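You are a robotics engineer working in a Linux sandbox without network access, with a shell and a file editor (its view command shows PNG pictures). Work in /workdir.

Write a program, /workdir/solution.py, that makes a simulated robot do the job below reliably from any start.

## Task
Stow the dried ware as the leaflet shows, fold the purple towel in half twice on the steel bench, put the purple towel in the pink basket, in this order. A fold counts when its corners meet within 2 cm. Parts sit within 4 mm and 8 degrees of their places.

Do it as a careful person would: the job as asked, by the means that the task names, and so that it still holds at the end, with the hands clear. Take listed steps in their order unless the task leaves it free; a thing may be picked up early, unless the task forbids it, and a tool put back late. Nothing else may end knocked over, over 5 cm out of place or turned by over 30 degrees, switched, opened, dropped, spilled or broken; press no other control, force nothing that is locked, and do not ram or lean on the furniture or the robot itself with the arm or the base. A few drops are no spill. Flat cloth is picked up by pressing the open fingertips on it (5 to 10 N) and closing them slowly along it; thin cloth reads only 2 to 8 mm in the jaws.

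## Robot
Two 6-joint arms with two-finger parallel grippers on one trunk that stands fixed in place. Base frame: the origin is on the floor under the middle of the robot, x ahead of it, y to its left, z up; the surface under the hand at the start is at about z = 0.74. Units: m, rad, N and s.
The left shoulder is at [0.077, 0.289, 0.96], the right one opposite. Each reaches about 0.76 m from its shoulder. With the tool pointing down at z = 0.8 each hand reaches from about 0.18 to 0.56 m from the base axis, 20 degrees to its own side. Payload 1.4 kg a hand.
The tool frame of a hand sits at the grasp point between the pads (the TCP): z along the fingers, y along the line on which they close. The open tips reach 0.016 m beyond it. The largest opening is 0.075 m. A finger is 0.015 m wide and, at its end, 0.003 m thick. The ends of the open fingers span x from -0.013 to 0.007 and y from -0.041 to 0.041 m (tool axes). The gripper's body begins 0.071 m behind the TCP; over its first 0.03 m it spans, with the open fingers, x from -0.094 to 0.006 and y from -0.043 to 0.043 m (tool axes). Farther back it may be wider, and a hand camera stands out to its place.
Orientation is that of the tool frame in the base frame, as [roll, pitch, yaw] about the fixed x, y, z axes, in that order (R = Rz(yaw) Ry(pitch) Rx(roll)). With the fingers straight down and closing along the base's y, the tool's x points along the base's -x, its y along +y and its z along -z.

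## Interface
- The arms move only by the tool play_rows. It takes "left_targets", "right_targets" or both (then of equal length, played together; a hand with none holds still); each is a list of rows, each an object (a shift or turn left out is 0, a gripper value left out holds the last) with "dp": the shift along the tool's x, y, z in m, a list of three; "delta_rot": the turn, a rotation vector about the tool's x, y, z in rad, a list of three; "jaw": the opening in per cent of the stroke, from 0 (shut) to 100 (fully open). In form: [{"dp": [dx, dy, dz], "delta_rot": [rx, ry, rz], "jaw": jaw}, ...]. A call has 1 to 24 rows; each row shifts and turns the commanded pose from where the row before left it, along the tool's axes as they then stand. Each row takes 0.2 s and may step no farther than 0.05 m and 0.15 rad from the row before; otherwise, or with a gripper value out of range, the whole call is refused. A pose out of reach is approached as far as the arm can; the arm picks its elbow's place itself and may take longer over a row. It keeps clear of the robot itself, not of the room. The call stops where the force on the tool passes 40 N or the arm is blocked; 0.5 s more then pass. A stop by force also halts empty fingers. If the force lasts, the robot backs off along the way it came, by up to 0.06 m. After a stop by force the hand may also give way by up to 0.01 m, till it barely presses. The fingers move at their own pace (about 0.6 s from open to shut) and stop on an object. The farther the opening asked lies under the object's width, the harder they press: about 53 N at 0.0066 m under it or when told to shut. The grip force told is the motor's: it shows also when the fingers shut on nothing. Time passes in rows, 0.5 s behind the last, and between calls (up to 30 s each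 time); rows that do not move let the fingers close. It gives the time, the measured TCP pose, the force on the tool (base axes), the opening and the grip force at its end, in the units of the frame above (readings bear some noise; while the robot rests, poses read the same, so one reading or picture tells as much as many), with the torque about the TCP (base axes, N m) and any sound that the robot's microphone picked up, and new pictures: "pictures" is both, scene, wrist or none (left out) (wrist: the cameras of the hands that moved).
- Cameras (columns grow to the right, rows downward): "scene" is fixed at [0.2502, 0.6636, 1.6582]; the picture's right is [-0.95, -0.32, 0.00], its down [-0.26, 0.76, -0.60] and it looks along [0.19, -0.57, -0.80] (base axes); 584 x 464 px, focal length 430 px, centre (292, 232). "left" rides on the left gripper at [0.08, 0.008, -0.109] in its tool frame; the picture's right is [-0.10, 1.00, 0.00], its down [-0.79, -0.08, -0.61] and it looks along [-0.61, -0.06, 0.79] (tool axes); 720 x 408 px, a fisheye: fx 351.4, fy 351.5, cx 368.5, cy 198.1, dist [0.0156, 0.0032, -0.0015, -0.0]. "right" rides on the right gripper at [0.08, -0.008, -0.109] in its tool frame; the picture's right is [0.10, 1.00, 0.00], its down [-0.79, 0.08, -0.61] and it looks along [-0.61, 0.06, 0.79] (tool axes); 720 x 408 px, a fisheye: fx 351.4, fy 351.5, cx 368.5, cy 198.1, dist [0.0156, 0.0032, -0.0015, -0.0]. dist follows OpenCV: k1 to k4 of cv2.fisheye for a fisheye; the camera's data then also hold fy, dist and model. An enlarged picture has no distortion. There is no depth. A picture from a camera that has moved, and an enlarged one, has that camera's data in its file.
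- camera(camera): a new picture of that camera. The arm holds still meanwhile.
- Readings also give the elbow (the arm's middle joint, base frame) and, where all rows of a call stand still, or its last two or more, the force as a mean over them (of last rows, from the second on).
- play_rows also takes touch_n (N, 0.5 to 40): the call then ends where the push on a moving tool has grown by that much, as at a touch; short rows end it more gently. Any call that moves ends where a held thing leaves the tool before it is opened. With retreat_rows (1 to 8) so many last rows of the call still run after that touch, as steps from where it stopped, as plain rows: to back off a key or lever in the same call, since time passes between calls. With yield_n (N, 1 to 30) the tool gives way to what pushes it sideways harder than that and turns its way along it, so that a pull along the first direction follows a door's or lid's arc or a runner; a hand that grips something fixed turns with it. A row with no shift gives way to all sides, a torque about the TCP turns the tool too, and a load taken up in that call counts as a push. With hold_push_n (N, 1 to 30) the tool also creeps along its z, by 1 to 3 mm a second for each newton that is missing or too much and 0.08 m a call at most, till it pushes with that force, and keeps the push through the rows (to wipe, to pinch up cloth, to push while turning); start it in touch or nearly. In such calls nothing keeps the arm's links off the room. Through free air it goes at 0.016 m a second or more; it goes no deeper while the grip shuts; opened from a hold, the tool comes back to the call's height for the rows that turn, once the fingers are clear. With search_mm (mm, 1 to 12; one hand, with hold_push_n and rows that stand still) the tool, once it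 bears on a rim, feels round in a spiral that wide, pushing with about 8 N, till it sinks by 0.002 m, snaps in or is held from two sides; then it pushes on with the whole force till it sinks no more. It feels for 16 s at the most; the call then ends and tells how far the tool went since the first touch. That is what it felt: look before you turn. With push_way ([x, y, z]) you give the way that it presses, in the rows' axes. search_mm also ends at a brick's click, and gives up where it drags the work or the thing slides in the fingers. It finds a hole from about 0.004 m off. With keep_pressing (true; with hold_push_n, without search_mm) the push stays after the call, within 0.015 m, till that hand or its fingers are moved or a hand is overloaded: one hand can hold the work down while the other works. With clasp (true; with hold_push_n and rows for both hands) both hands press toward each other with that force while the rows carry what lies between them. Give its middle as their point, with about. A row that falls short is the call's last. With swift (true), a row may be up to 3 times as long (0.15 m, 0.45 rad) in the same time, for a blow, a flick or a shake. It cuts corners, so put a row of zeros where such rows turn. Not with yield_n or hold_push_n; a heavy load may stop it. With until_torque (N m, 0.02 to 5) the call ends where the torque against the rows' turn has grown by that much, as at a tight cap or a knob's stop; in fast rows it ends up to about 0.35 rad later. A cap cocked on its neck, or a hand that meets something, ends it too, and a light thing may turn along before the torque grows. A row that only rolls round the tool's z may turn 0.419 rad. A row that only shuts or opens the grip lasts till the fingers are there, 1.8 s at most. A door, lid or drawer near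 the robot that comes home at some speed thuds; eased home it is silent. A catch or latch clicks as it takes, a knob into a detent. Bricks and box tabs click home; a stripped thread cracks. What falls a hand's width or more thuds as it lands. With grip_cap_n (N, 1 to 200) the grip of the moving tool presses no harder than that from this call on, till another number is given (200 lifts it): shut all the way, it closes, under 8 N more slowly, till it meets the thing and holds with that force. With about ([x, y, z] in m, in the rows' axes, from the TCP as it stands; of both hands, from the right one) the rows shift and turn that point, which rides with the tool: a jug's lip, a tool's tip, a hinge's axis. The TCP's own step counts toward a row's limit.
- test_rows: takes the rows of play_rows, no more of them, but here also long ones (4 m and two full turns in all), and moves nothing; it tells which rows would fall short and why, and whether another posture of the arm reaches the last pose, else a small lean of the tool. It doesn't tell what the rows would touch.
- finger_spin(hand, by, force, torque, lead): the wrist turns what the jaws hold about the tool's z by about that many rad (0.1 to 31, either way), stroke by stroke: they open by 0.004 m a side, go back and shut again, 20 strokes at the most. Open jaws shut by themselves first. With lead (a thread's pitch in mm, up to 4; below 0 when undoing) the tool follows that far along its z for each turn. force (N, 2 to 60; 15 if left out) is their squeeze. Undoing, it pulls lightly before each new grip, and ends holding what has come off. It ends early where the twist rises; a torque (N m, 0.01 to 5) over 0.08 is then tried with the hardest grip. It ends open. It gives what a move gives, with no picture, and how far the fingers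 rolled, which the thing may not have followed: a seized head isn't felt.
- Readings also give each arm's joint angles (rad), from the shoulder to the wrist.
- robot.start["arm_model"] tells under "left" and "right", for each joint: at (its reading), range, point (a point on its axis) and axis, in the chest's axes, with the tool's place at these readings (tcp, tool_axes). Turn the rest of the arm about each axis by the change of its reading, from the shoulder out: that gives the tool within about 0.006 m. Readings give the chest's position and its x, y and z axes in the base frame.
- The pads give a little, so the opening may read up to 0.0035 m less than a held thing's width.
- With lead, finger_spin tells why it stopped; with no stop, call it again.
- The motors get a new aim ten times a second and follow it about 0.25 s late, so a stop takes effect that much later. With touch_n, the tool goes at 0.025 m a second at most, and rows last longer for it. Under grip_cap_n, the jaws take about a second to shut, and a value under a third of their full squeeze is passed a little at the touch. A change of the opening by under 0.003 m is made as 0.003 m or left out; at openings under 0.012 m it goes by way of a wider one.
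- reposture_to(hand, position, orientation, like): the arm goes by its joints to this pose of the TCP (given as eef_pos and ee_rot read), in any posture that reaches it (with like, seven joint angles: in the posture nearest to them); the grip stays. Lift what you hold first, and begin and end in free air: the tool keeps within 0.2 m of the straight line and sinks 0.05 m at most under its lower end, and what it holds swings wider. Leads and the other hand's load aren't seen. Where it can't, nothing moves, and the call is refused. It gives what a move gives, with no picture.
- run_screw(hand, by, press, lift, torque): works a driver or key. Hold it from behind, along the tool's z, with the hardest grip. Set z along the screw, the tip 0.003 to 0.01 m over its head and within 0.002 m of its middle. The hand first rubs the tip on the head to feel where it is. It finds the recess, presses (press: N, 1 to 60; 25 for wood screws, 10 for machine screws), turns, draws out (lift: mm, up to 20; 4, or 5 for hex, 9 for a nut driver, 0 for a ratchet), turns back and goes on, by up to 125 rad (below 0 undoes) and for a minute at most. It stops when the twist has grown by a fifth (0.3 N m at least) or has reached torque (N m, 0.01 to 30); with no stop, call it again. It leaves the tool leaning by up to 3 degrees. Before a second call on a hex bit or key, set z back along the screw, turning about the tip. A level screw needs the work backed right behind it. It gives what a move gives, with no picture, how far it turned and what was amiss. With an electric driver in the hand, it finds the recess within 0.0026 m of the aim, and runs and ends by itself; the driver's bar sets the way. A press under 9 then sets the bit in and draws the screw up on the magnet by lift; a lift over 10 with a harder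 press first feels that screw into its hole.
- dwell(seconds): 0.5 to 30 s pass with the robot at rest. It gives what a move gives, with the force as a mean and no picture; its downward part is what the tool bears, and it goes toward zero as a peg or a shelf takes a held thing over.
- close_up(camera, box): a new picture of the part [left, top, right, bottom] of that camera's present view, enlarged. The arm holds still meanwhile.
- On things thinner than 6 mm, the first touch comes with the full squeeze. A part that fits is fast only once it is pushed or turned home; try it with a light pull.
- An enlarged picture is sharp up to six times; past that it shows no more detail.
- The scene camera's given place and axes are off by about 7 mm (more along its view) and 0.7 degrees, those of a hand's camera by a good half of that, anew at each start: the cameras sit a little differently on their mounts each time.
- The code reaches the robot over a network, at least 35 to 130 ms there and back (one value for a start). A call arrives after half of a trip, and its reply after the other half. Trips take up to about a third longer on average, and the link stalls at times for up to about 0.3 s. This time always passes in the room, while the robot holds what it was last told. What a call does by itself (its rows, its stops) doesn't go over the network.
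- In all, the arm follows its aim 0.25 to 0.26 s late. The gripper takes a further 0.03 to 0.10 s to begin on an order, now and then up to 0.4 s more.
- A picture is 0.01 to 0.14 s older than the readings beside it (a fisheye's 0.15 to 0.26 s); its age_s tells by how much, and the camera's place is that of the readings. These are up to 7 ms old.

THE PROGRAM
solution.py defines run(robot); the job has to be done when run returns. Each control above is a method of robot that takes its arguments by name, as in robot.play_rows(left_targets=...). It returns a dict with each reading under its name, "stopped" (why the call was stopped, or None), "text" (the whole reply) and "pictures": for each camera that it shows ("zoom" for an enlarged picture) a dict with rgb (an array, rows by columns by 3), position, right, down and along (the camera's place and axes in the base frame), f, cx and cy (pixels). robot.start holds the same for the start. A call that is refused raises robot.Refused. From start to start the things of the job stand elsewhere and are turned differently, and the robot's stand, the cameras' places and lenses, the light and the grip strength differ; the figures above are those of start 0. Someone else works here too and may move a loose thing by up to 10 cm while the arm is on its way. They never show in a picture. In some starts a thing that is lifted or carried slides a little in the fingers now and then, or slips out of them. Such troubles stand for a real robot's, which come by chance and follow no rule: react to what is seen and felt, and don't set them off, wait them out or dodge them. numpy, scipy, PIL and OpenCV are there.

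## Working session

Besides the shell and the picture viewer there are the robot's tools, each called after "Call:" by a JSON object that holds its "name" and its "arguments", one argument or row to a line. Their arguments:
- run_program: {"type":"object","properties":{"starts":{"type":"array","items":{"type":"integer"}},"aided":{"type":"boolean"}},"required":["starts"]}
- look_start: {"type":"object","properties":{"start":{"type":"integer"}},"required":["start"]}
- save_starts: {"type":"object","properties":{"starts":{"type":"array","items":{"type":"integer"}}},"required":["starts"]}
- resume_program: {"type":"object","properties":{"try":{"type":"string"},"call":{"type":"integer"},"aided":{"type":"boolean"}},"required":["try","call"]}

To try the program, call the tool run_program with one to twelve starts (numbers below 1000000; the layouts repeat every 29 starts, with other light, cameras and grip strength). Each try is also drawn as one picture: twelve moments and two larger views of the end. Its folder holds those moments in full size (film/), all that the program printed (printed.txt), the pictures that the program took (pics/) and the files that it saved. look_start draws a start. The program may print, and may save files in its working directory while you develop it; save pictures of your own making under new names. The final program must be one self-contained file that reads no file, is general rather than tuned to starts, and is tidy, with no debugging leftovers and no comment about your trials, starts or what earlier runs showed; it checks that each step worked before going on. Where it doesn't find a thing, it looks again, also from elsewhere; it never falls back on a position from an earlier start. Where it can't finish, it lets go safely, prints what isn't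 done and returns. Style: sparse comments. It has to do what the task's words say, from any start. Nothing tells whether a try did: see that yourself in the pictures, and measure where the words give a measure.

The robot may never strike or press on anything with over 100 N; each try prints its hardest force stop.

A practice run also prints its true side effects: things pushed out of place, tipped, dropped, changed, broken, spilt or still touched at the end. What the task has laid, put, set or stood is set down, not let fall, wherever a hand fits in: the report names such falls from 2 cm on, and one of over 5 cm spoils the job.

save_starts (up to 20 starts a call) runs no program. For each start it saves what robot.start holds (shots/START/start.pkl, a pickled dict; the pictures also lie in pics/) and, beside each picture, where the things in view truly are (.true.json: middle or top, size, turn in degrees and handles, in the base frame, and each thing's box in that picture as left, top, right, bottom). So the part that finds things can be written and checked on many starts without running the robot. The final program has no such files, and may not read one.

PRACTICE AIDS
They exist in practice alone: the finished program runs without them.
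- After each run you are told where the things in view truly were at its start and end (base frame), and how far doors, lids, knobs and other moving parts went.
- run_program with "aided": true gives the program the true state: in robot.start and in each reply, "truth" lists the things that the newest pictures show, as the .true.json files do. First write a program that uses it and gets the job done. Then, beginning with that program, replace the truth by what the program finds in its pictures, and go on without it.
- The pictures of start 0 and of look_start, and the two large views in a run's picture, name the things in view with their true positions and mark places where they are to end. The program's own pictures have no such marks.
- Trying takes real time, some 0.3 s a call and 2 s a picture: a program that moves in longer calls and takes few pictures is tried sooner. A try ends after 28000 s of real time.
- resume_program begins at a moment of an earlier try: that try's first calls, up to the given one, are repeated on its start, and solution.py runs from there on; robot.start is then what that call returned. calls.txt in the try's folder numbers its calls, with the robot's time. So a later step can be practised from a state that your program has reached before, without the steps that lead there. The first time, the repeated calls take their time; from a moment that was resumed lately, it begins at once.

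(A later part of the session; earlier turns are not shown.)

```bash
cd /workdir && cat src/f_ladles.py
```

```text
LYING, PROPPED = vec(0.003, 0.003, 0.0012, 0.03, 0.01, 0.02), vec(0.005, 0.005, 0.006, 0.15, 0.06, 0.03)
# How far in front of the rail's axis a handle belongs, and how far under the peg its hole's middle then lies.
FROM_RAIL, HOLE_PLAY = 0.0343, 0.0058
LADLE_MASS = 0.07


def middle_of(ladle):
    return ladle.point(0.09, 0, 0.01)


def fit_ladle(view, p, R, others):
    """A lying ladle, fitted from a first guess; and how clearly it shows."""
    fits = []
    for spread, first in ((LYING, 1500), (PROPPED, 4000)):
        ladle = Thing(LADLE, p, R, spread, (p + 0.09 * R[:, 0], R))
        ladle.landmark = False
        fits.append((view.polish(ladle, others, first) - 0.04 * len(fits), ladle))
        if fits[0][0] > CLEAR[LADLE] + 0.05:
            break
    return max(fits, key=lambda f: f[0])


def find_ladles(view, around, span, others=()):
    """The ladles that lie face up within span of a place: first their cups, then the way their handles point."""
    probe, found = Thing(CUP, at(around, TRAY_FLOOR)), []
    trials = grid((span, 0.005), (span, 0.005))
    trials = trials[view.sees(view.project(probe.p + CUP_AT + trials[:, :3]), -20)]
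    trials = (trials[:, None] + np.arange(6)[:, None] * vec(0, 0, 0, 0, 0, np.pi / 3)).reshape(-1, 6)
    score = view.votes(probe, trials, 3, 32, 0.6) if len(trials) else vec(0)
    turns = grid((0.004, 0.004), (0.004, 0.004), None, None, None, (np.pi, 0.015))
    for _ in range(10):
        if score.max() < 0.35:
            break
        cup = trials[score.argmax(), :3]
        score[np.linalg.norm(trials[:, :3] - cup, axis=1) < 0.015] = 0
        best = turns[view.votes(Thing(LADLE, probe.p + cup), turns, 3, 80, 0.7).argmax()]
        clear, ladle = fit_ladle(view, probe.p + cup + best[:3], turn(best[3:]), others)
        found.append((clear * min(1, len(view.visible(ladle, others)) / len(ladle.outline) / 0.7), ladle))
        if found[-1][0] > CLEAR[LADLE]:
            score[np.linalg.norm(probe.p + trials[:, :3] - at(ladle.p, TRAY_FLOOR), axis=1) < 0.045] = 0
    found.sort(key=lambda f: -f[0])
    log('   ladles', np.round([f[0] for f in found], 2))
    found = [ladle for clear, ladle in found if clear > CLEAR[LADLE]]
    return [a for i, a in enumerate(found) if all(min(dist(a.p, b.p), 2 * dist(middle_of(a), middle_of(b))) > 0.05 for b in found[:i])]


def cup_pose(ladle, azimuth, side, slope, lean):
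    """The hand's pose for a pinch on the rim of a ladle's cup."""
    square = tool(azimuth + 180, slope, 90 * side)
    R = square @ about((0, 1, 0), lean)
    p = (CUP_RADIUS - 0.0005) * heading(azimuth) + 0.011 * square[:, 2] - TIP * R[:, 2] + 0.002 * R[:, 0]
    return ladle.point(*(CUP_AT + CUP_AXES @ p)), ladle.R @ CUP_AXES @ R


def handle_pose(ladle, lean):
    """The hand's pose for a grip on the handle's edges, by the hole, with the tips on the support."""
    R = about(UP, bearing(ladle.R[:, 0])) @ HANDLE_AXES @ tool(0, -lean)
    return ladle.point(HOLE[0] - 0.024, 0, 0) - TIP * R[:, 2], R


class Hanging(Job):
    """Hangs the ladles: each is fetched by its cup, laid down nearer and taken again by its handle."""

    def __init__(self, room):
        super().__init__(room)
        self.arm = self.nearest_arm(room.stand.point(*PEGS[1][1]))
        self.last_seen = None

    def scan(self, place, aside):
        """The ladles at and around a place; they replace those that were taken to lie there."""
        room, view = self.room, self.view_of(self.arm, at(place, BENCH + 0.01), aside, 0.29)
        found = find_ladles(view, place, 0.2, room.things) if view else []
        for old in room.all_of(LADLE):
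            if dist(middle_of(old), place) < 0.03 or any(dist(old.p, new.p) < 0.05 for new in found):
                room.forget(old)
        room.things += found
        return sorted(found, key=lambda ladle: dist(middle_of(ladle), self.arm.foot))

    def seek(self):
        """Yields loose ladles: from where one was last, then from everywhere."""
        stand = self.room.stand
        known = [self.last_seen] if self.last_seen is not None else []
        known += sorted(map(middle_of, self.room.all_of(LADLE)), key=lambda p: dist(p, self.arm.foot))
        sweep = [stand.point(x, y, 0) for y in (-0.53, -0.72, -0.33, -0.13) for x in (0.04, -0.13, -0.3)]
        sweep.sort(key=lambda p: dist(p, known[0]) if known else 0)
        for place, aside in [*[(p, aside) for p in known for aside in (0, 30)], *[(p, 0) for p in sweep]]:
            yield from self.scan(place, aside)

    def recheck(self, ladle):
        """The ladle as a picture from close by shows it."""
        clear, seen = fit_ladle(self.room.look(self.arm), ladle.p, ladle.R, self.room.things)
        log('   recheck %.2f' % clear, ((seen.p - ladle.p) * 1e3).round(1), 'tilt %.1f' % seen.tilt, lerr(self.room.robot.last, seen))
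        self.room.forget(ladle)
        if clear < CLEAR[LADLE]:
            raise Again("it is not where it was")
        return seen

    def handle_plan(self, ladle):
        """The cost of the best grip on the handle, and the tool's lean in it."""
        if ladle.tilt > 6:
            return 9.0, 0
        poses = {lean: handle_pose(ladle, lean) for lean in (0, 10, 20, -10)}
        return min((self.ease(self.arm, p + 0.01 * UP, R, 0.04, [ladle], 0.06, 0.1) + abs(lean) / 100, lean)
                   for lean, (p, R) in poses.items())

    def landings(self, ladle):
        """Flat free places from which a ladle can be taken by its handle, with their cost."""
        room, out = self.room, []
        for radius in (0.37, 0.41, 0.45):
            for azimuth in range(-60, 61, 10):
                for aside in (-100, -85, -70, -55, 55, 70, 85, 100):
                    R = about(UP, azimuth + aside)
                    p = at(self.arm.foot + radius * heading(azimuth) - 0.09 * R[:, 0], 0)
                    points = [p + x * R[:, 0] for x in (0, 0.1, 0.2)]
                    heights = {room.ground(q, 0.03) for q in points}
                    if len(heights) == 1 and None not in heights and p[0] > 0.25 and all(
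                            dist(q, t.p) > t.kind.radius + 0.08 for q in points for t in room.things if t.kind.radius and t is not ladle):
                        laid = Thing(LADLE, at(p, heights.pop()), R)
                        cost = self.handle_plan(laid)[0] + dist(middle_of(laid), middle_of(ladle))
                        out.append((cost + abs(wrap(azimuth + aside - bearing(ladle.R[:, 0]))) / 200, laid))
        return sorted([o for o in out if o[0] < 5], key=lambda o: o[0])

    def cup_plan(self, ladle):
        """The pinch on the cup, and where to lay the ladle with it; None if there is none."""
        arm, landings = self.arm, self.landings(ladle)[:25]
        pinches = [(a, side, slope, lean) for a in (-105, -90, -75, -60, 60, 75, 90, 105, -135, 135, 180) for side in (1, -1)
                   for slope in (35, 45, 55) for lean in (-20, 0, 20)]
        costs = [self.ease(arm, *cup_pose(ladle, *c), 0.014, [ladle], 0.05) + abs(abs(c[0]) - 75) / 200 + c[2] / 80 for c in pinches]
        for cost, pinch in sorted(zip(costs, pinches)):
            plans = [(c + self.ease(arm, *cup_pose(laid, *pinch), 0.014, [ladle], 0.05), laid) for c, laid in landings if cost < 5]
            if plans and min(plans, key=lambda p: p[0])[0] < 5:
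                return pinch, min(plans, key=lambda p: p[0])[1]
        return None

    def fetch(self, ladle, pinch, laid):
        """Lays a ladle down nearer."""
        arm, body = self.arm, self.body
        log('fetch', pinch, laid.p, round(bearing(laid.R[:, 0])), body.reply['time_s'])
        p, R = cup_pose(ladle, *pinch)
        self.travel(arm, p - 0.03 * R[:, 2] + 0.015 * UP, R, 0.85, jaw=AJAR, rest=3)
        ladle = self.recheck(ladle)
        p, R = cup_pose(ladle, *pinch)
        body.go(arm, p - 0.018 * R[:, 2], R, step=0.015, jaw=0.02, rest=1)
        body.trim(arm, p - 0.018 * R[:, 2], R, 0.002, 1)
        body.shift(arm, 0.018 * R[:, 2], step=0.008, rest=1)
        body.trim(arm, p, R, 0.0015, 2)
        p, R = arm.pose
        body.grip([arm], 0.008, 2)
        body.grip([arm], 0)
        arm.burden = LADLE_MASS
        body.shift(arm, 0.035 * UP, step=0.012)
        log('   lifted', arm.gap, ltru(body.reply, ladle.p))
        if arm.gap < 0.0008:
            raise Again("it is not in the hand")
        spin = laid.R @ ladle.R.T
        p, R = laid.p + spin @ (p - ladle.p), spin @ R
        body.go(arm, p + 0.035 * UP, R, step=0.025, angle=0.08)
        body.go(arm, p + 0.002 * UP, R, step=0.01, rest=1)
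        log('   laid', arm.gap, arm.force, ltru(body.reply, laid.p))
        body.grip([arm], 0.016, 2)
        arm.burden, self.last_seen = 0, middle_of(laid)
        body.move({arm: [(p - 0.025 * R[:, 2] + 0.003 * UP, R), (p - 0.03 * R[:, 2] + 0.04 * UP, R)]}, step=0.012)

    def take(self, ladle, lean):
        """Grips a lying ladle by its handle and lifts it."""
        arm, body = self.arm, self.body
        log('take', lean, body.reply['time_s'])
        p, R = handle_pose(ladle, lean)
        self.travel(arm, p + 0.05 * UP, R, 0.85, jaw=0.045, rest=3)
        ladle = self.recheck(ladle)
        p, R = handle_pose(ladle, lean)
        body.go(arm, p + 0.012 * UP, R, step=0.015, jaw=0.036, rest=1)
        body.trim(arm, p + 0.012 * UP, R, 0.001, 2)
        body.shift(arm, -0.016 * UP, step=0.005, rest=2)
        log('   down', ((arm.p - p) * 1e3).round(1), arm.force)
        body.grip([arm], 0.022, 3)
        body.grip([arm], 0)
        arm.burden = LADLE_MASS
        held = LADLE, R.T @ (ladle.p - p) + vec(R[:, 0] @ (p - arm.p), 0, 0), R.T @ ladle.R
        body.shift(arm, 0.025 * UP, step=0.008, rest=3)
        if arm.gap < 0.015:
            raise Again("it is not gripped by its edges")
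        return self.in_hand(arm, self.room.snap(arm), held)

    def on_peg(self, peg, forward=FROM_RAIL, drop=HOLE_PLAY):
        """A ladle that hangs plumb, so far in front of the rail, with its hole so far under the peg's line."""
        stand, (root, tip) = self.room.stand, PEGS[peg]
        R = stand.R @ about((0, 1, 0), -90) @ HANDLE_AXES.T
        hole = stand.point(*(root + (tip - root) * forward / (root - tip)[0])) - drop * UP
        return Thing(LADLE, hole - R @ HOLE, R, vec(0.005, 0.0015, 0.0008, 0.015, 0.015, 0.08), (hole, stand.R))

    def holding(self, held, ladle):
        R = ladle.R @ held[2].T
        return ladle.p - R @ held[1], R

    def look_at_rack(self):
        for doubt in (0.015, 0.025, 0.05):
            view = self.room.take_in(self.room.snap(self.arm), doubt)
            log('   rack', ''.join(t.kind.name[0] for t in view.marks), np.round(view.agreement(self.room.stand), 2), np.degrees(view.x).round(2))
            if self.room.stand in view.marks:
                return view
        raise Again("the rack is not seen")

    def face(self, peg, back=0.07, tilt=90, doubt=0.0):
        """Brings the open hand before a peg, and looks."""
        stand = self.room.stand
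        self.park(self.other(self.arm))
        self.travel(self.arm, stand.point(*(PEGS[peg][1] - vec(back, 0, 0.012))), stand.R @ tool(0, tilt), 0.88, jaw=OPEN, rest=3)
        return self.room.take_in(self.room.snap(self.arm), doubt) if doubt else self.look_at_rack()

    def measure(self, peg, view):
        """How far in front of the rail a ladle hangs on a peg; None if there is none."""
        fits = []
        for forward in (FROM_RAIL, 0.02, 0.046):
            ladle = self.on_peg(peg, forward)
            fits.append((view.polish(ladle, first=3000) - 0.02 * (forward != FROM_RAIL), forward - ladle.x[0]))
        clear, forward = max(fits)
        log('   peg', peg, np.round(fits, 4).tolist(), 'x %.1f' % (75 - 1e3 * forward), htru(self.room.robot.last))
        return forward if clear > CLEAR[LADLE] else None

    def swing(self, held, first, last):
        """The hand's way that carries a ladle from one pose to another, its cup in a straight line."""
        return [self.holding(held, Thing(LADLE, *blend((first.p, first.R), (last.p, last.R), t))) for t in np.linspace(0, 1, 6)]

    def thread(self, held, peg):
        """Puts the hole over the peg's end; gives the grip as it then is, or None if the handle met the peg."""
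        arm, body = self.arm, self.body
        body.go(arm, *self.holding(held, self.on_peg(peg, 0.068, 0)), step=0.015, rest=3)
        for _ in range(3):
            held = self.in_hand(arm, self.look_at_rack(), held)
            p, R = self.holding(held, self.on_peg(peg, 0.064, 0))
            close = np.linalg.norm(arm.p - p) < 0.002
            body.trim(arm, p, R, 0.0007, 3)
            if close:
                break
            body.dwell()
        log('   before', ((arm.p - p) * 1e3).round(1), arm.force, htru(body.reply))
        p, R = self.holding(held, self.on_peg(peg, 0.046, 0))
        if body.shift(arm, p - arm.p, step=0.004, rest=3, touch_n=9):
            return None
        now = self.in_hand(arm, self.room.snap(arm), held)
        short = np.linalg.norm(self.carried(arm, now).point(*HOLE) - self.on_peg(peg, 0.046, 0).origin)
        log('   in', ((arm.p - p) * 1e3).round(1), 'short %.1f' % (1e3 * short), arm.force, htru(body.reply))
        return now if short < 0.0065 else None

    def release(self, held, peg):
        """Brings a ladle along its peg to its place, lowers it and lets go."""
        arm, body = self.arm, self.body
        for drop in (0.001, HOLE_PLAY - 0.0005):
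            p, R = self.holding(held, self.on_peg(peg, FROM_RAIL, drop))
            body.shift(arm, p - arm.p, step=0.004, rest=1)
        body.trim(arm, p, R, 0.001, 2)
        body.grip([arm], 0.04, 4)
        arm.burden = 0
        log('   open', ((arm.p - p) * 1e3).round(1), arm.force, htru(body.reply))
        body.shift(arm, -0.05 * R[:, 2], step=0.015)

    def hang(self, ladle, lean, peg):
        arm, body = self.arm, self.body
        held = self.take(ladle, lean)
        low, high = Thing(LADLE, at(ladle.p, BENCH + 0.04), ladle.R), self.on_peg(peg, 0.11, -0.015)
        body.move({arm: self.swing(held, low, high)}, step=0.025, angle=0.08)
        for _ in range(3):
            with suppress(Again):
                if threaded := self.thread(held, peg):
                    return self.release(threaded, peg)
            if arm.gap < 0.01:
                raise Again("it has slipped out")
        body.move({arm: [*self.swing(held, high, low), self.holding(held, ladle)]}, step=0.02, angle=0.08)
        raise Again("it does not go on the peg")

    def shift_along(self, peg, forward):
        """Takes hold of a hung ladle again and brings it to its place."""
        arm, body, flat = self.arm, self.body, Thing(LADLE, np.zeros(3))
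        p, R = handle_pose(flat, 0)
        held = LADLE, -R.T @ (p - 0.003 * UP), R.T
        p, R = self.holding(held, self.on_peg(peg, forward))
        body.move({arm: [(p - 0.04 * R[:, 2], R), (p, R)]}, step=0.015, jaw=0.04, rest=1)
        body.trim(arm, p, R, 0.001, 2)
        body.grip([arm], 0, 5)
        arm.burden = LADLE_MASS
        body.shift(arm, 0.004 * UP, rest=1)
        self.release(held, peg)

    def put_back(self):
        """After a mishap: lowers a ladle that lies in the fingers, lets go and backs out."""
        arm = self.arm
        if arm.burden:
            self.last_seen = at(arm.p + 0.1 * arm.R[:, 0] * (arm.gap > 0.01 or arm.p[2] > 0.83), BENCH)
            if arm.gap > 0.0008 and arm.p[2] < 0.83:
                with suppress(Again):
                    self.body.shift(arm, (BENCH + 0.02 - arm.p[2]) * UP, step=0.005, touch_n=8)
        self.withdraw(arm)

    def bring_one(self, peg):
        """One attempt to hang a ladle, or to bring one nearer; tells whether it was brought to the peg."""
        for ladle in self.seek():
            cost, lean = self.handle_plan(ladle)
            self.last_seen = middle_of(ladle)
            if cost < 5:
                self.hang(ladle, lean, peg)
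                self.last_seen = None
                return True
            if plan := self.cup_plan(ladle):
                self.fetch(ladle, *plan)
                return False
        raise GiveUp("no ladle was found within reach")

    def fill(self, peg, may_hang):
        """Sees to it that a ladle hangs at its place on a peg."""
        shifts = 0
        for _ in range(2 * TRIES):
            try:
                forward = (self.measure(peg, self.face(peg)) or self.measure(peg, self.face(peg, 0.05))) if may_hang else None
                if forward is None:
                    may_hang = self.bring_one(peg)
                elif abs(forward - FROM_RAIL) < 0.0025 or shifts == 3:
                    return
                else:
                    shifts += 1
                    self.shift_along(peg, forward)
            except Again as why:
                log('   AGAIN', why)
                may_hang = may_hang or self.arm.p[2] > 0.95
                self.put_back()
        raise GiveUp("a ladle could not be hung")

    def run(self):
        for peg, back, tilt, doubt in ((1, 0.1, 70, 0.05), (0, 0.04, 90, 0.04), (2, 0.05, 90, 0.02)):
            self.face(peg, back, tilt, doubt)
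        self.body.shift(self.arm, -0.08 * self.arm.R[:, 2])
        for peg in range(LADLES):
            self.fill(peg, False)
        for peg in reversed(range(LADLES - 1)):
            self.fill(peg, True)
        self.body.shift(self.arm, -0.04 * self.arm.R[:, 2])
        self.park(self.arm)
```

```bash
cd /workdir && sed -n '/DONE1/,$p' runs/085_start143/log.txt | cut -c1-220 | head -70
```

```text
DONE1 L(-1 -1 8|0,-1) S(-1 -2 12|0,-2) B(0 -2 16|0,4) B(0 -2 26|0,4) B(0 -2 36|0,2) B(0 -2 46|0,1) B(0 -2 54|0,1) B(0 -2 64|0,2) 491.3 wall 723
checkpoint room2 301
   ladles [0.3  0.23 0.17 0.16 0.14 0.12 0.1  0.1  0.07 0.06]
fetch (-105, -1, 35, 0) [ 0.4307 -0.4164  0.744 ] -100 508.1
   recheck 0.37 [-0.6 -1.1 -0.9] tilt 1.7 err[ 7.  3. -1.] yaw -92/-93 tilt 20/20
   lifted 0.0037 (622 -522 776) yaw -100 tilt 22
   laid 0.0037 [-0.5  0.8  1.8] (392 -506 753) yaw -108 tilt 20
   ladles [0.38 0.21 0.2  0.19 0.18 0.18 0.14 0.08 0.08 0.07]
take 0 543.1
   recheck 0.47 [-0.2 -2.   0.3] tilt 0.4 err[7. 2. 0.] yaw -108/-107 tilt 20/21
   down [0.9 0.5 1.4] [-1.1  0.1  8.1]
   in hand  [0.41] [2.3 0.1 0.2] [-0.1 -2.   0.4] tilt 1.8 0.0204
   rack s [0.64 0.32] [ 0.03 -0.05 -0.03 -0.03  0.03 -0.04]
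   in hand  [0.54] [-1.5  0.2  1.4] [ 0.2  1.8 -0.1] tilt 90.2 0.0204
   rack s [0.66 0.3 ] [ 0.01 -0.01 -0.03 -0.    0.01 -0.07]
   in hand  [0.55] [-0.2  0.1  1. ] [-0.2 -1.1  0.2] tilt 93.8 0.0204
   before [0.2 0.7 0.6] [ 2.4  0.4 -1.1] (11 -139 164|0,73)
   in hand  [0.53] [-0.2 -0.   0.4] [-0.4  0.   0.2] tilt 93.0 0.0204
   in [-2.1  0.4  2.1] short 3.0 [-2.8 -1.1 -0.2] (27 -137 165|-1,74)
   open [0.7 1.6 2.3] [ 0.6 -0.2 -0.5] (39 -138 155|-1,73)
   rack s [0.86 0.29] [-0.11 -0.02 -0.02 -0.04  0.06 -0.01]
   peg 0 [[0.4349, 0.0343], [0.4128, 0.035], [0.4134, 0.0342]] x 40.7 (39 -138 155|-1,73)
   ladles [0.23 0.18 0.17 0.14 0.13 0.13 0.12 0.11 0.1  0.09]
   ladles [0.15 0.13 0.13 0.13 0.13 0.12 0.11 0.09 0.08 0.03]
   ladles [0.17 0.17 0.16 0.16 0.14 0.13 0.09 0.08 0.07 0.06]
   ladles [0.18 0.16 0.16 0.14 0.12 0.12 0.11 0.11 0.1  0.1 ]
   ladles [0.21 0.19 0.18 0.18 0.15 0.12 0.12 0.12 0.11 0.09]
   ladles [0.09 0.08 0.08 0.08 0.08 0.07 0.07 0.05 0.05 0.05]
   ladles [0.29 0.22 0.21 0.16 0.16 0.16 0.14 0.13 0.13 0.13]
   ladles [0.22 0.11 0.1  0.1  0.08 0.08 0.07 0.05 0.03 0.02]
   ladles [0.26 0.23 0.22 0.16 0.15 0.14 0.1  0.09 0.06 0.05]
fetch (75, 1, 35, -20) [ 0.3634 -0.5787  0.744 ] 55 694.3
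   recheck 0.28 [0.1 2.1 7.5] tilt 51.1 err[-131. -153. -148.] yaw -1/81 tilt 73/58
   lifted 0.0 (694 -565 753) yaw 88 tilt 20
   AGAIN it is not in the hand
   ladles [0.15 0.11 0.1  0.08 0.08 0.06 0.06 0.06 0.06 0.06]
   ladles [0.14 0.12 0.11 0.1  0.1  0.09 0.09 0.09 0.07 0.05]
   ladles [0.22 0.18 0.18 0.17 0.12 0.11 0.11 0.09 0.09 0.09]
   AGAIN out of reach
   ladles [0.21 0.19 0.17 0.17 0.17 0.09 0.09 0.08 0.07 0.07]
   ladles [0.13 0.11 0.1  0.1  0.09 0.08 0.08 0.07 0.07 0.07]
   ladles [0.22 0.11 0.1  0.1  0.1  0.09 0.09 0.09 0.08 0.06]
   ladles [0.14 0.14 0.13 0.12 0.1  0.09 0.09 0.06 0.06 0.04]
   ladles [0.24 0.22 0.2  0.19 0.18 0.16 0.14 0.13 0.12 0.12]
   ladles [0.14 0.13 0.12 0.11 0.11 0.11 0.11 0.1  0.09 0.08]
   ladles [0.22 0.15 0.15 0.14 0.14 0.14 0.11 0.11 0.07 0.07]
   ladles [0.24 0.21 0.21 0.2  0.1  0.08 0.08 0.06 0.05 0.05]
   ladles [0.1  0.08 0.07 0.04 0.04 0.04 0.02 0.   0.   0.  ]
   ladles [0.16 0.14 0.13 0.12 0.12 0.11 0.1  0.06 0.   0.  ]
   ladles [0.14 0.12 0.12 0.11 0.08 0.08 0.07 0.07 0.07 0.07]
   ladles [0.2  0.2  0.17 0.17 0.14 0.14 0.09 0.09 0.08 0.08]
   ladles [0.19 0.17 0.16 0.13 0.12 0.12 0.12 0.11 0.11 0.1 ]
   ladles [0.09 0.08 0.08 0.07 0.07 0.07 0.05 0.05 0.04 0.04]
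END 2 GiveUp('no ladle was found within reach') 918.2
wall 1602 cpu 313
```

```bash
cd /workdir && sed -n '/DONE1/,$p' runs/085_start152/log.txt | cut -c1-200 | head -70
```

```text
DONE1 L(0 -1 8|0,0) S(-2 1 12|0,0) B(0 -2 17|0,-0) B(0 -2 26|0,0) B(0 -2 36|0,0) B(0 -2 45|0,0) B(0 -2 54|0,0) B(0 -2 63|0,0) 420.5 wall 635
checkpoint room2 261
   ladles [0.41 0.38 0.34 0.2  0.19 0.18 0.17 0.13 0.11 0.11]
fetch (-105, -1, 35, 0) [ 0.4049 -0.479   0.744 ] -110 437.6
   recheck 0.40 [-2.6 -1.5  0.9] tilt 1.3 err[-13.  -1.   1.] yaw -90/-90 tilt 20/20
   lifted 0.0029 (571 -568 773) yaw -92 tilt 23
   laid 0.0023 [-2.1  1.2  5.5] (389 -561 753) yaw -109 tilt 20
   ladles [0.39 0.36 0.2  0.2  0.2  0.19 0.13 0.12 0.08 0.06]
take 0 471.7
   recheck 0.43 [ 1.6 -0.5 -1. ] tilt 1.8 err[-11.   0.  -0.] yaw -110/-111 tilt 20/20
   down [-0.5  1.4 -0.7] [-1.5  1.   6.1]
   in hand  [0.49] [0.8 0.2 1.7] [ 1.1 -4.4 -0.1] tilt 4.7 0.0203
   rack s [0.76 0.33] [ 0.13 -0.02 -0.03 -0.02 -0.06 -0.02]
   in hand  [0.5] [-1.3 -0.2 -0.2] [ 0.1 -5.5 -0.6] tilt 97.5 0.0203
   rack s [0.72 0.33] [ 0.07  0.02 -0.04 -0.02 -0.09 -0.02]
   in hand  [0.56] [-0.1  0.1  1.6] [ 0.7 -3.2  0.3] tilt 95.9 0.0203
   rack s [0.76 0.33] [ 0.01  0.03 -0.01 -0.01 -0.05 -0.01]
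   in hand  [0.57] [2.  0.1 0.5] [-0.2 -3.7  0.1] tilt 96.3 0.0203
   before [-0.2 -0.4 -0.5] [ 0.5 -0.8 -1.6] (9 -138 165|1,72)
   in hand  [0.58] [-0.8 -0.2  1.3] [-0.6 -1.7  0. ] tilt 94.7 0.0203
   in [ 0.5 -0.4  3.6] short 4.4 [-2.8 -1.  -1.1] (28 -137 168|0,72)
   open [ 1.3 -0.1  2.1] [-0.6  0.   0. ] (39 -140 155|-2,72)
   rack s [0.9 0.3] [-0.09  0.02  0.02  0.03  0.05 -0.01]
   peg 0 [[0.4843, 0.0296], [0.4677, 0.0324], [0.4592, 0.0294]] x 45.4 (42 -138 155|-4,73)
   open [0.7 0.2 4.3] [ 1.3  0.5 -0.9] (38 -138 156|-2,73)
   rack s [0.92 0.3 ] [-0.05  0.04  0.02  0.06 -0.01 -0.02]
   peg 0 [[0.4882, 0.0361], [0.4678, 0.0374], [0.4662, 0.0359]] x 38.9 (38 -138 156|-2,73)
   ladles [0.19 0.12 0.08 0.06 0.06 0.06 0.06 0.06 0.04 0.04]
   ladles [0.26 0.12 0.11 0.11 0.1  0.09 0.08 0.07 0.06 0.06]
fetch (-105, -1, 35, 0) [ 0.4049 -0.479   0.744 ] -110 555.4
   recheck 0.39 [-0.5 -2.4 -2.4] tilt 1.8 err[-12.  -3.  -1.] yaw -90/-91 tilt 20/19
   lifted 0.0038 (673 -569 772) yaw -99 tilt 22
   laid 0.0038 [ 0.8 -0.6  2.7] (398 -565 760) yaw 27 tilt 166
   ladles [0.3  0.2  0.2  0.2  0.18 0.17 0.17 0.16 0.14 0.11]
   ladles [0.32 0.26 0.12 0.09 0.09 0.08 0.08 0.07 0.07 0.05]
take 0 602.2
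   recheck 0.23 [-4.7  1.5  6.9] tilt 2.7 err[-13.  -1.  -7.] yaw -117/-115 tilt 13/23
   AGAIN it is not where it was
   ladles [0.32 0.22 0.21 0.21 0.2  0.2  0.17 0.1  0.09 0.08]
take 0 625.4
   recheck 0.39 [-3.3 -3.2 -3. ] tilt 9.1 err[-11.   1.  -3.] yaw -117/-117 tilt 13/12
   down [-0.2 -1.  -1.5] [0.4 1.6 1.2]
   in hand  [0.5] [-0.2  0.2  0.4] [-0.4 -3.9 -0.5] tilt 13.1 0.0206
   rack s [0.72 0.34] [ 0.09 -0.01 -0.   -0.01 -0.02 -0.05]
   in hand  [0.57] [-1.7 -0.3  1.6] [-0.2  0.8  0.1] tilt 90.6 0.0206
   rack s [0.69 0.34] [-0.02  0.02  0.   -0.    0.03 -0.03]
   in hand  [0.6] [-0.4  0.1  0.5] [-0.4  0.5 -0. ] tilt 92.4 0.0206
   rack s [0.65 0.33] [-0.06 -0.02 -0.03 -0.07  0.04 -0.02]
   in hand  [0.61] [0.1 0.  0.3] [-0.2 -0.6 -0.1] tilt 93.3 0.0206
   before [ 0.1 -0.2  0.6] [-1.3 -0.1 -0.9] (38 -138 156|-3,73) (0 -219 165|-1,68)
   in hand  [0.6] [-0.3 -0.  -0. ] [ 0.3 -0.4  0.3] tilt 94.0 0.0206
   in [ 0.2 -0.8  0.7] short 1.6 [-2.4 -0.8 -0.6] (38 -138 156|-3,73) (18 -218 163|0,69)
   open [1.  1.  1.6] [3.1 0.9 0. ] (38 -138 156|-3,73) (45 -218 155|0,75)
   rack s [0.77 0.31] [ 0.07  0.02  0.03  0.05 -0.03 -0.04]
   peg 1 [[0.5119, 0.0316], [0.4844, 0.0331], [0.4926, 0.032]] x 43.4 (38 -138 156|-3,73) (38 -218 155|0,72)
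   open [ 0.1 -0.1  4. ] [0.  0.5 0.4] (38 -138 156|-3,73) (37 -217 156|-3,73)
   rack s [0.8  0.31] [-0.06  0.    0.03  0.02  0.05 -0.04]
   peg 1 [[0.5204, 0.0363], [0.5001, 0.0363], [0.4973, 0.0347]] x 38.7 (38 -138 156|-3,73) (37 -218 156|-3,73)
   ladles [0.22 0.22 0.22 0.21 0.19 0.17 0.17 0.17 0.11 0.07]
   ladles [0.35 0.28 0.22 0.22 0.19 0.18 0.18 0.18 0.17 0.11]
fetch (135, 1, 55, -20) [ 0.3819 -0.4739  0.744 ] -95 714.5
   recheck 0.07 [ 4.4  0.3 16.5] tilt 28.1 err[ 131. -206. -155.] yaw -3/24 tilt 73/45
   AGAIN it is not where it was
   ladles [0.48 0.37 0.37 0.33 0.31 0.29 0.29 0.28 0.27 0.2 ]
fetch (-105, -1, 35, -20) [ 0.3819 -0.4739  0.744 ] -95 740.7
   recheck 0.09 [-7.7 -3.  -0. ] tilt 12.0 err[239.  38.   9.] yaw 28/-50 tilt 166/28
   AGAIN it is not where it was
   ladles [0.26 0.23 0.19 0.17 0.17 0.16 0.16 0.15 0.13 0.12]
   ladles [0.22 0.21 0.17 0.16 0.16 0.15 0.15 0.15 0.13 0.09]
   ladles [0.22 0.2  0.2  0.19 0.17 0.16 0.13 0.13 0.11 0.1 ]
```

```bash
cd /workdir && cat t50.py; cat mont.py; cat off.py; ls runs/085_start143/pics | tail -60 | tr '\n' ' '; ls runs/085_start152/pics | tail -100 | tr '\n' ' '
```

```text
import pickle,sys,numpy as np
np.set_printoptions(precision=3,suppress=True,linewidth=200)
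st,calls=pickle.load(open(sys.argv[1]+'/tape.pkl','rb'))
a,b=float(sys.argv[2]),float(sys.argv[3]); side=sys.argv[4]
print(np.array(st['arm_model'][side]['range']).T)
for i,(n,k,r) in enumerate(calls):
    if a<=r.get('time_s',0)<=b:
        rows=k.get(side+'_targets')
        print(i,n,r['time_s'],rows and len(rows),np.array(r[side+'_eef_pos']),np.array(r[side+'_joint angles']),r['stopped'], [l for l in r['text'].split('\n') if 'reach' in l])
import sys, cv2, numpy as np
def mont(files, cols, scale=1.0, labels=None, gamma=1.0):
    ims=[]
    for i,f in enumerate(files):
        im=cv2.imread(f) if isinstance(f,str) else f.copy()
        if gamma!=1: im=(255*(im/255.)**gamma).astype(np.uint8)
        if scale!=1: im=cv2.resize(im,None,fx=scale,fy=scale,interpolation=cv2.INTER_AREA if scale<1 else cv2.INTER_CUBIC)
        lab=labels[i] if labels else (f[-30:] if isinstance(f,str) else str(i))
        cv2.putText(im,lab,(3,14),0,0.45,(0,255,255),1)
        ims.append(im)
    h=max(i.shape[0] for i in ims); w=max(i.shape[1] for i in ims)
    rows=(len(ims)+cols-1)//cols
    out=np.zeros((rows*h,cols*w,3),np.uint8)
    for k,i in enumerate(ims): out[k//cols*h:k//cols*h+i.shape[0],k%cols*w:k%cols*w+i.shape[1]]=i
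    return out
if __name__=='__main__':
    cv2.imwrite(sys.argv[1],mont(sys.argv[4:],int(sys.argv[2]),float(sys.argv[3])))
import glob
for f in sorted(glob.glob('/workdir/src/[a-h]_*.py')): exec(compile(open(f).read(),f,'exec'))
import pickle,sys,json,os,time,io
exec(open('/workdir/src/dev.py').read().replace("open('log.txt','w')","sys.stdout if os.environ.get('LOG') else io.StringIO()"))
from mont import mont
np.set_printoptions(precision=4,suppress=True,linewidth=200)
class Fake:
    def __init__(s,n): s.start=pickle.load(open(f'/workdir/shots/{n}/start.pkl','rb')) if isinstance(n,int) else n
def truth(n):
    T={}
    for f in glob.glob(f'/workdir/shots/{n%29}/**/*.true.json',recursive=True):
        t=json.load(open(f))
        for o in (t if isinstance(t,list) else t['things']): T[(o['name'],tuple(o.get('centre',o.get('top'))))]=o
    return list(T.values())
def stand_xy(n): return vec(*[t for t in truth(n) if 'stand' in t['name']][0]['centre'][:2],0)
def true_things(n):
    S=stand_xy(n); o=[]
    for k,ps in ((BOWL,[(-245,391),(-356,492),(-356,290),(-134,492),(-134,290),(-355,-487)]),(LARGE_BASIN,[(-173,-451)]),(SMALL_BASIN,[(-330,-314)]),(TRAY,[(-245,391),(-245,-389)])):
        for p in ps: o.append(Thing(k,S+at(vec(*p)/1000,k.foot),spread=vec(4e-4,4e-4,2e-4,1e-5,1e-5,1e-5)))
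    return o
def rect(cam,o,e1,e2,w,h,res,grid=0.02,gamma=0.7):
    "image of the plane o+e1*s+e2*t; s right, t down"
    s,t=np.meshgrid((np.arange(int(w/res))+.5)*res,(np.arange(int(h/res))+.5)*res)
    P=vec(*o)+s[...,None]*vec(*e1)+t[...,None]*vec(*e2); u=cam.project(P)
    im=sample(cam.rgb,u)[...,::-1]*cam.sees(u)[...,None]; im=np.ascontiguousarray((255*(im/255.)**gamma).astype(np.uint8))
    if grid:
        for a in np.arange(0,w,grid):
            for c in np.arange(0,h,grid): cv2.circle(im,(int(a/res),int(c/res)),1,(0,255,255) if abs(a/grid%5)>.01 or abs(c/grid%5)>.01 else (0,0,255),-1)
    return im
def draw(cam,P,col=(0,255,0),im=None,r=1,gamma=0.7,k=1):
    if im is None:
        im=np.ascontiguousarray((255*(cam.rgb[...,::-1]/255.)**gamma).astype(np.uint8))
        if k!=1: im=cv2.resize(im,None,fx=k,fy=k,interpolation=cv2.INTER_CUBIC)
    U=np.atleast_2d(P); U=cam.project(U) if U.shape[-1]==3 else U
    for u in U.reshape(-1,2)*k:
        if np.all(np.abs(u)<5000): cv2.circle(im,(int((u[0]-.5)*16),int((u[1]-.5)*16)),int(r*16),col,-1,cv2.LINE_AA,4)
    return im
def show(v,things=None,k=1,r=.8):
    im=draw(v,np.zeros((0,2)),k=k)
    for t in (v.marks if things is None else things):
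        draw(v,v.edges(t,t.outline)[0],(0,0,255),im,r,k=k)
        if t in v.marks: draw(v,v.marks[t][1],(0,255,0),im,r,k=k)
    return im
def old_views(start):
    "views of run 005, with the old calibration"
    out,st=pickle.load(open(f'/workdir/runs/005_start{start}/cal.pkl','rb')); b=Robot(Fake(st)); C=pickle.load(open('/workdir/cals.pkl','rb')); V=[]
    for a in b.arms: c=C[(start,a.side)]; a.x=np.r_[c[:9],0,0,c[9:]]
    for h,rep in out:
        a=getattr(b,h); cam=Camera(rep['pictures'][h]); R=cam.R@a.mount[1].T; q=a.chain.solve(cam.p-R@a.mount[0],R)[0]
        a.reply=dict(st); a.reply[h+'_joint angles']=np.insert(q,2,0); V.append(View(rep['pictures'][h],a))
    return b,V
class Replay:
    "serves the recorded replies in order"
    def __init__(s,run): s.start,s.calls=pickle.load(open(f'/workdir/runs/{run}/tape.pkl','rb')); s.i=0; s.Refused=RuntimeError; s.run=run
    def full(s,i):
        r=s.calls[i][2]; P={}
        for c,p in r.get('pictures',{}).items():
            f=sorted(glob.glob(f'/workdir/runs/{s.run}/pics/*_{c}.png'))
            if p['rgb'] is None:
                n=sum(c in x[2].get('pictures',{}) for x in s.calls[i:]); p=dict(p,rgb=cv2.imread(f[-n])[...,::-1].copy())
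            P[c]=p
        return dict(r,pictures=P)
    def __getattr__(s,name):
        def f(**k):
            while s.calls[s.i][0]!=name: s.i+=1
            s.i+=1; s.last=s.full(s.i-1); return s.last
        return f
def tape_views(run,b=None,only=None):
    r=Replay(run); b=b or Robot(r); V=[]
    for i,(name,k,rep) in enumerate(r.calls):
        if 'left_eef_pos' in rep: b.take(rep)
        if name in('camera','close_up') and k['camera']!='scene' and (not only or only(i)):
            rep=r.full(i)
            v=View(next(iter(rep['pictures'].values())),getattr(b,k['camera'])); v.truth=rep.get('truth'); v.call=i; v.reply=b.reply; V.append(v)
    return b,V
387_right.json 387_right.png 393_right.json 393_right.png 399_right.json 399_right.png 401_right.json 401_right.png 403_right.json 403_right.png 406_right.json 406_right.png 408_right.json 408_right.png 410_right.json 410_right.png 413_right.json 413_right.png 415_right.json 415_right.png 417_right.json 417_right.png 419_right.json 419_right.png 422_right.json 422_right.png 435_right.json 435_right.png 437_right.json 437_right.png 440_right.json 440_right.png 446_right.json 446_right.png 448_right.json 448_right.png 451_right.json 451_right.png 453_right.json 453_right.png 455_right.json 455_right.png 457_right.json 457_right.png 460_right.json 460_right.png 462_right.json 462_right.png 464_right.json 464_right.png 466_right.json 466_right.png 468_right.json 468_right.png 471_right.json 471_right.png 473_right.json 473_right.png 475_right.json 475_right.png 405_right.json 405_right.png 412_right.json 412_right.png 416_right.json 416_right.png 421_right.json 421_right.png 426_right.json 426_right.png 428_right.json 428_right.png 437_right.json 437_right.png 449_right.json 449_right.png 451_right.json 451_right.png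 454_right.json 454_right.png 456_right.json 456_right.png 461_right.json 461_right.png 464_right.json 464_right.png 469_right.json 469_right.png 471_right.json 471_right.png 473_right.json 473_right.png 476_right.json 476_right.png 478_right.json 478_right.png 480_right.json 480_right.png 482_right.json 482_right.png 485_right.json 485_right.png 487_right.json 487_right.png 492_right.json 492_right.png 495_right.json 495_right.png 497_right.json 497_right.png 499_right.json 499_right.png 501_right.json 501_right.png 504_right.json 504_right.png 506_right.json 506_right.png 508_right.json 508_right.png 510_right.json 510_right.png 513_right.json 513_right.png 515_right.json 515_right.png 517_right.json 517_right.png 519_right.json 519_right.png 521_right.json 521_right.png 524_right.json 524_right.png 529_right.json 529_right.png 531_right.json 531_right.png 533_right.json 533_right.png 535_right.json 535_right.png 538_right.json 538_right.png 540_right.json 540_right.png 542_right.json 542_right.png 544_right.json 544_right.png 546_right.json 546_right.png 549_right.json 549_right.png 551_right.json 551_right.png 553_right.json 553_right.png 555_right.json 555_right.png 
```

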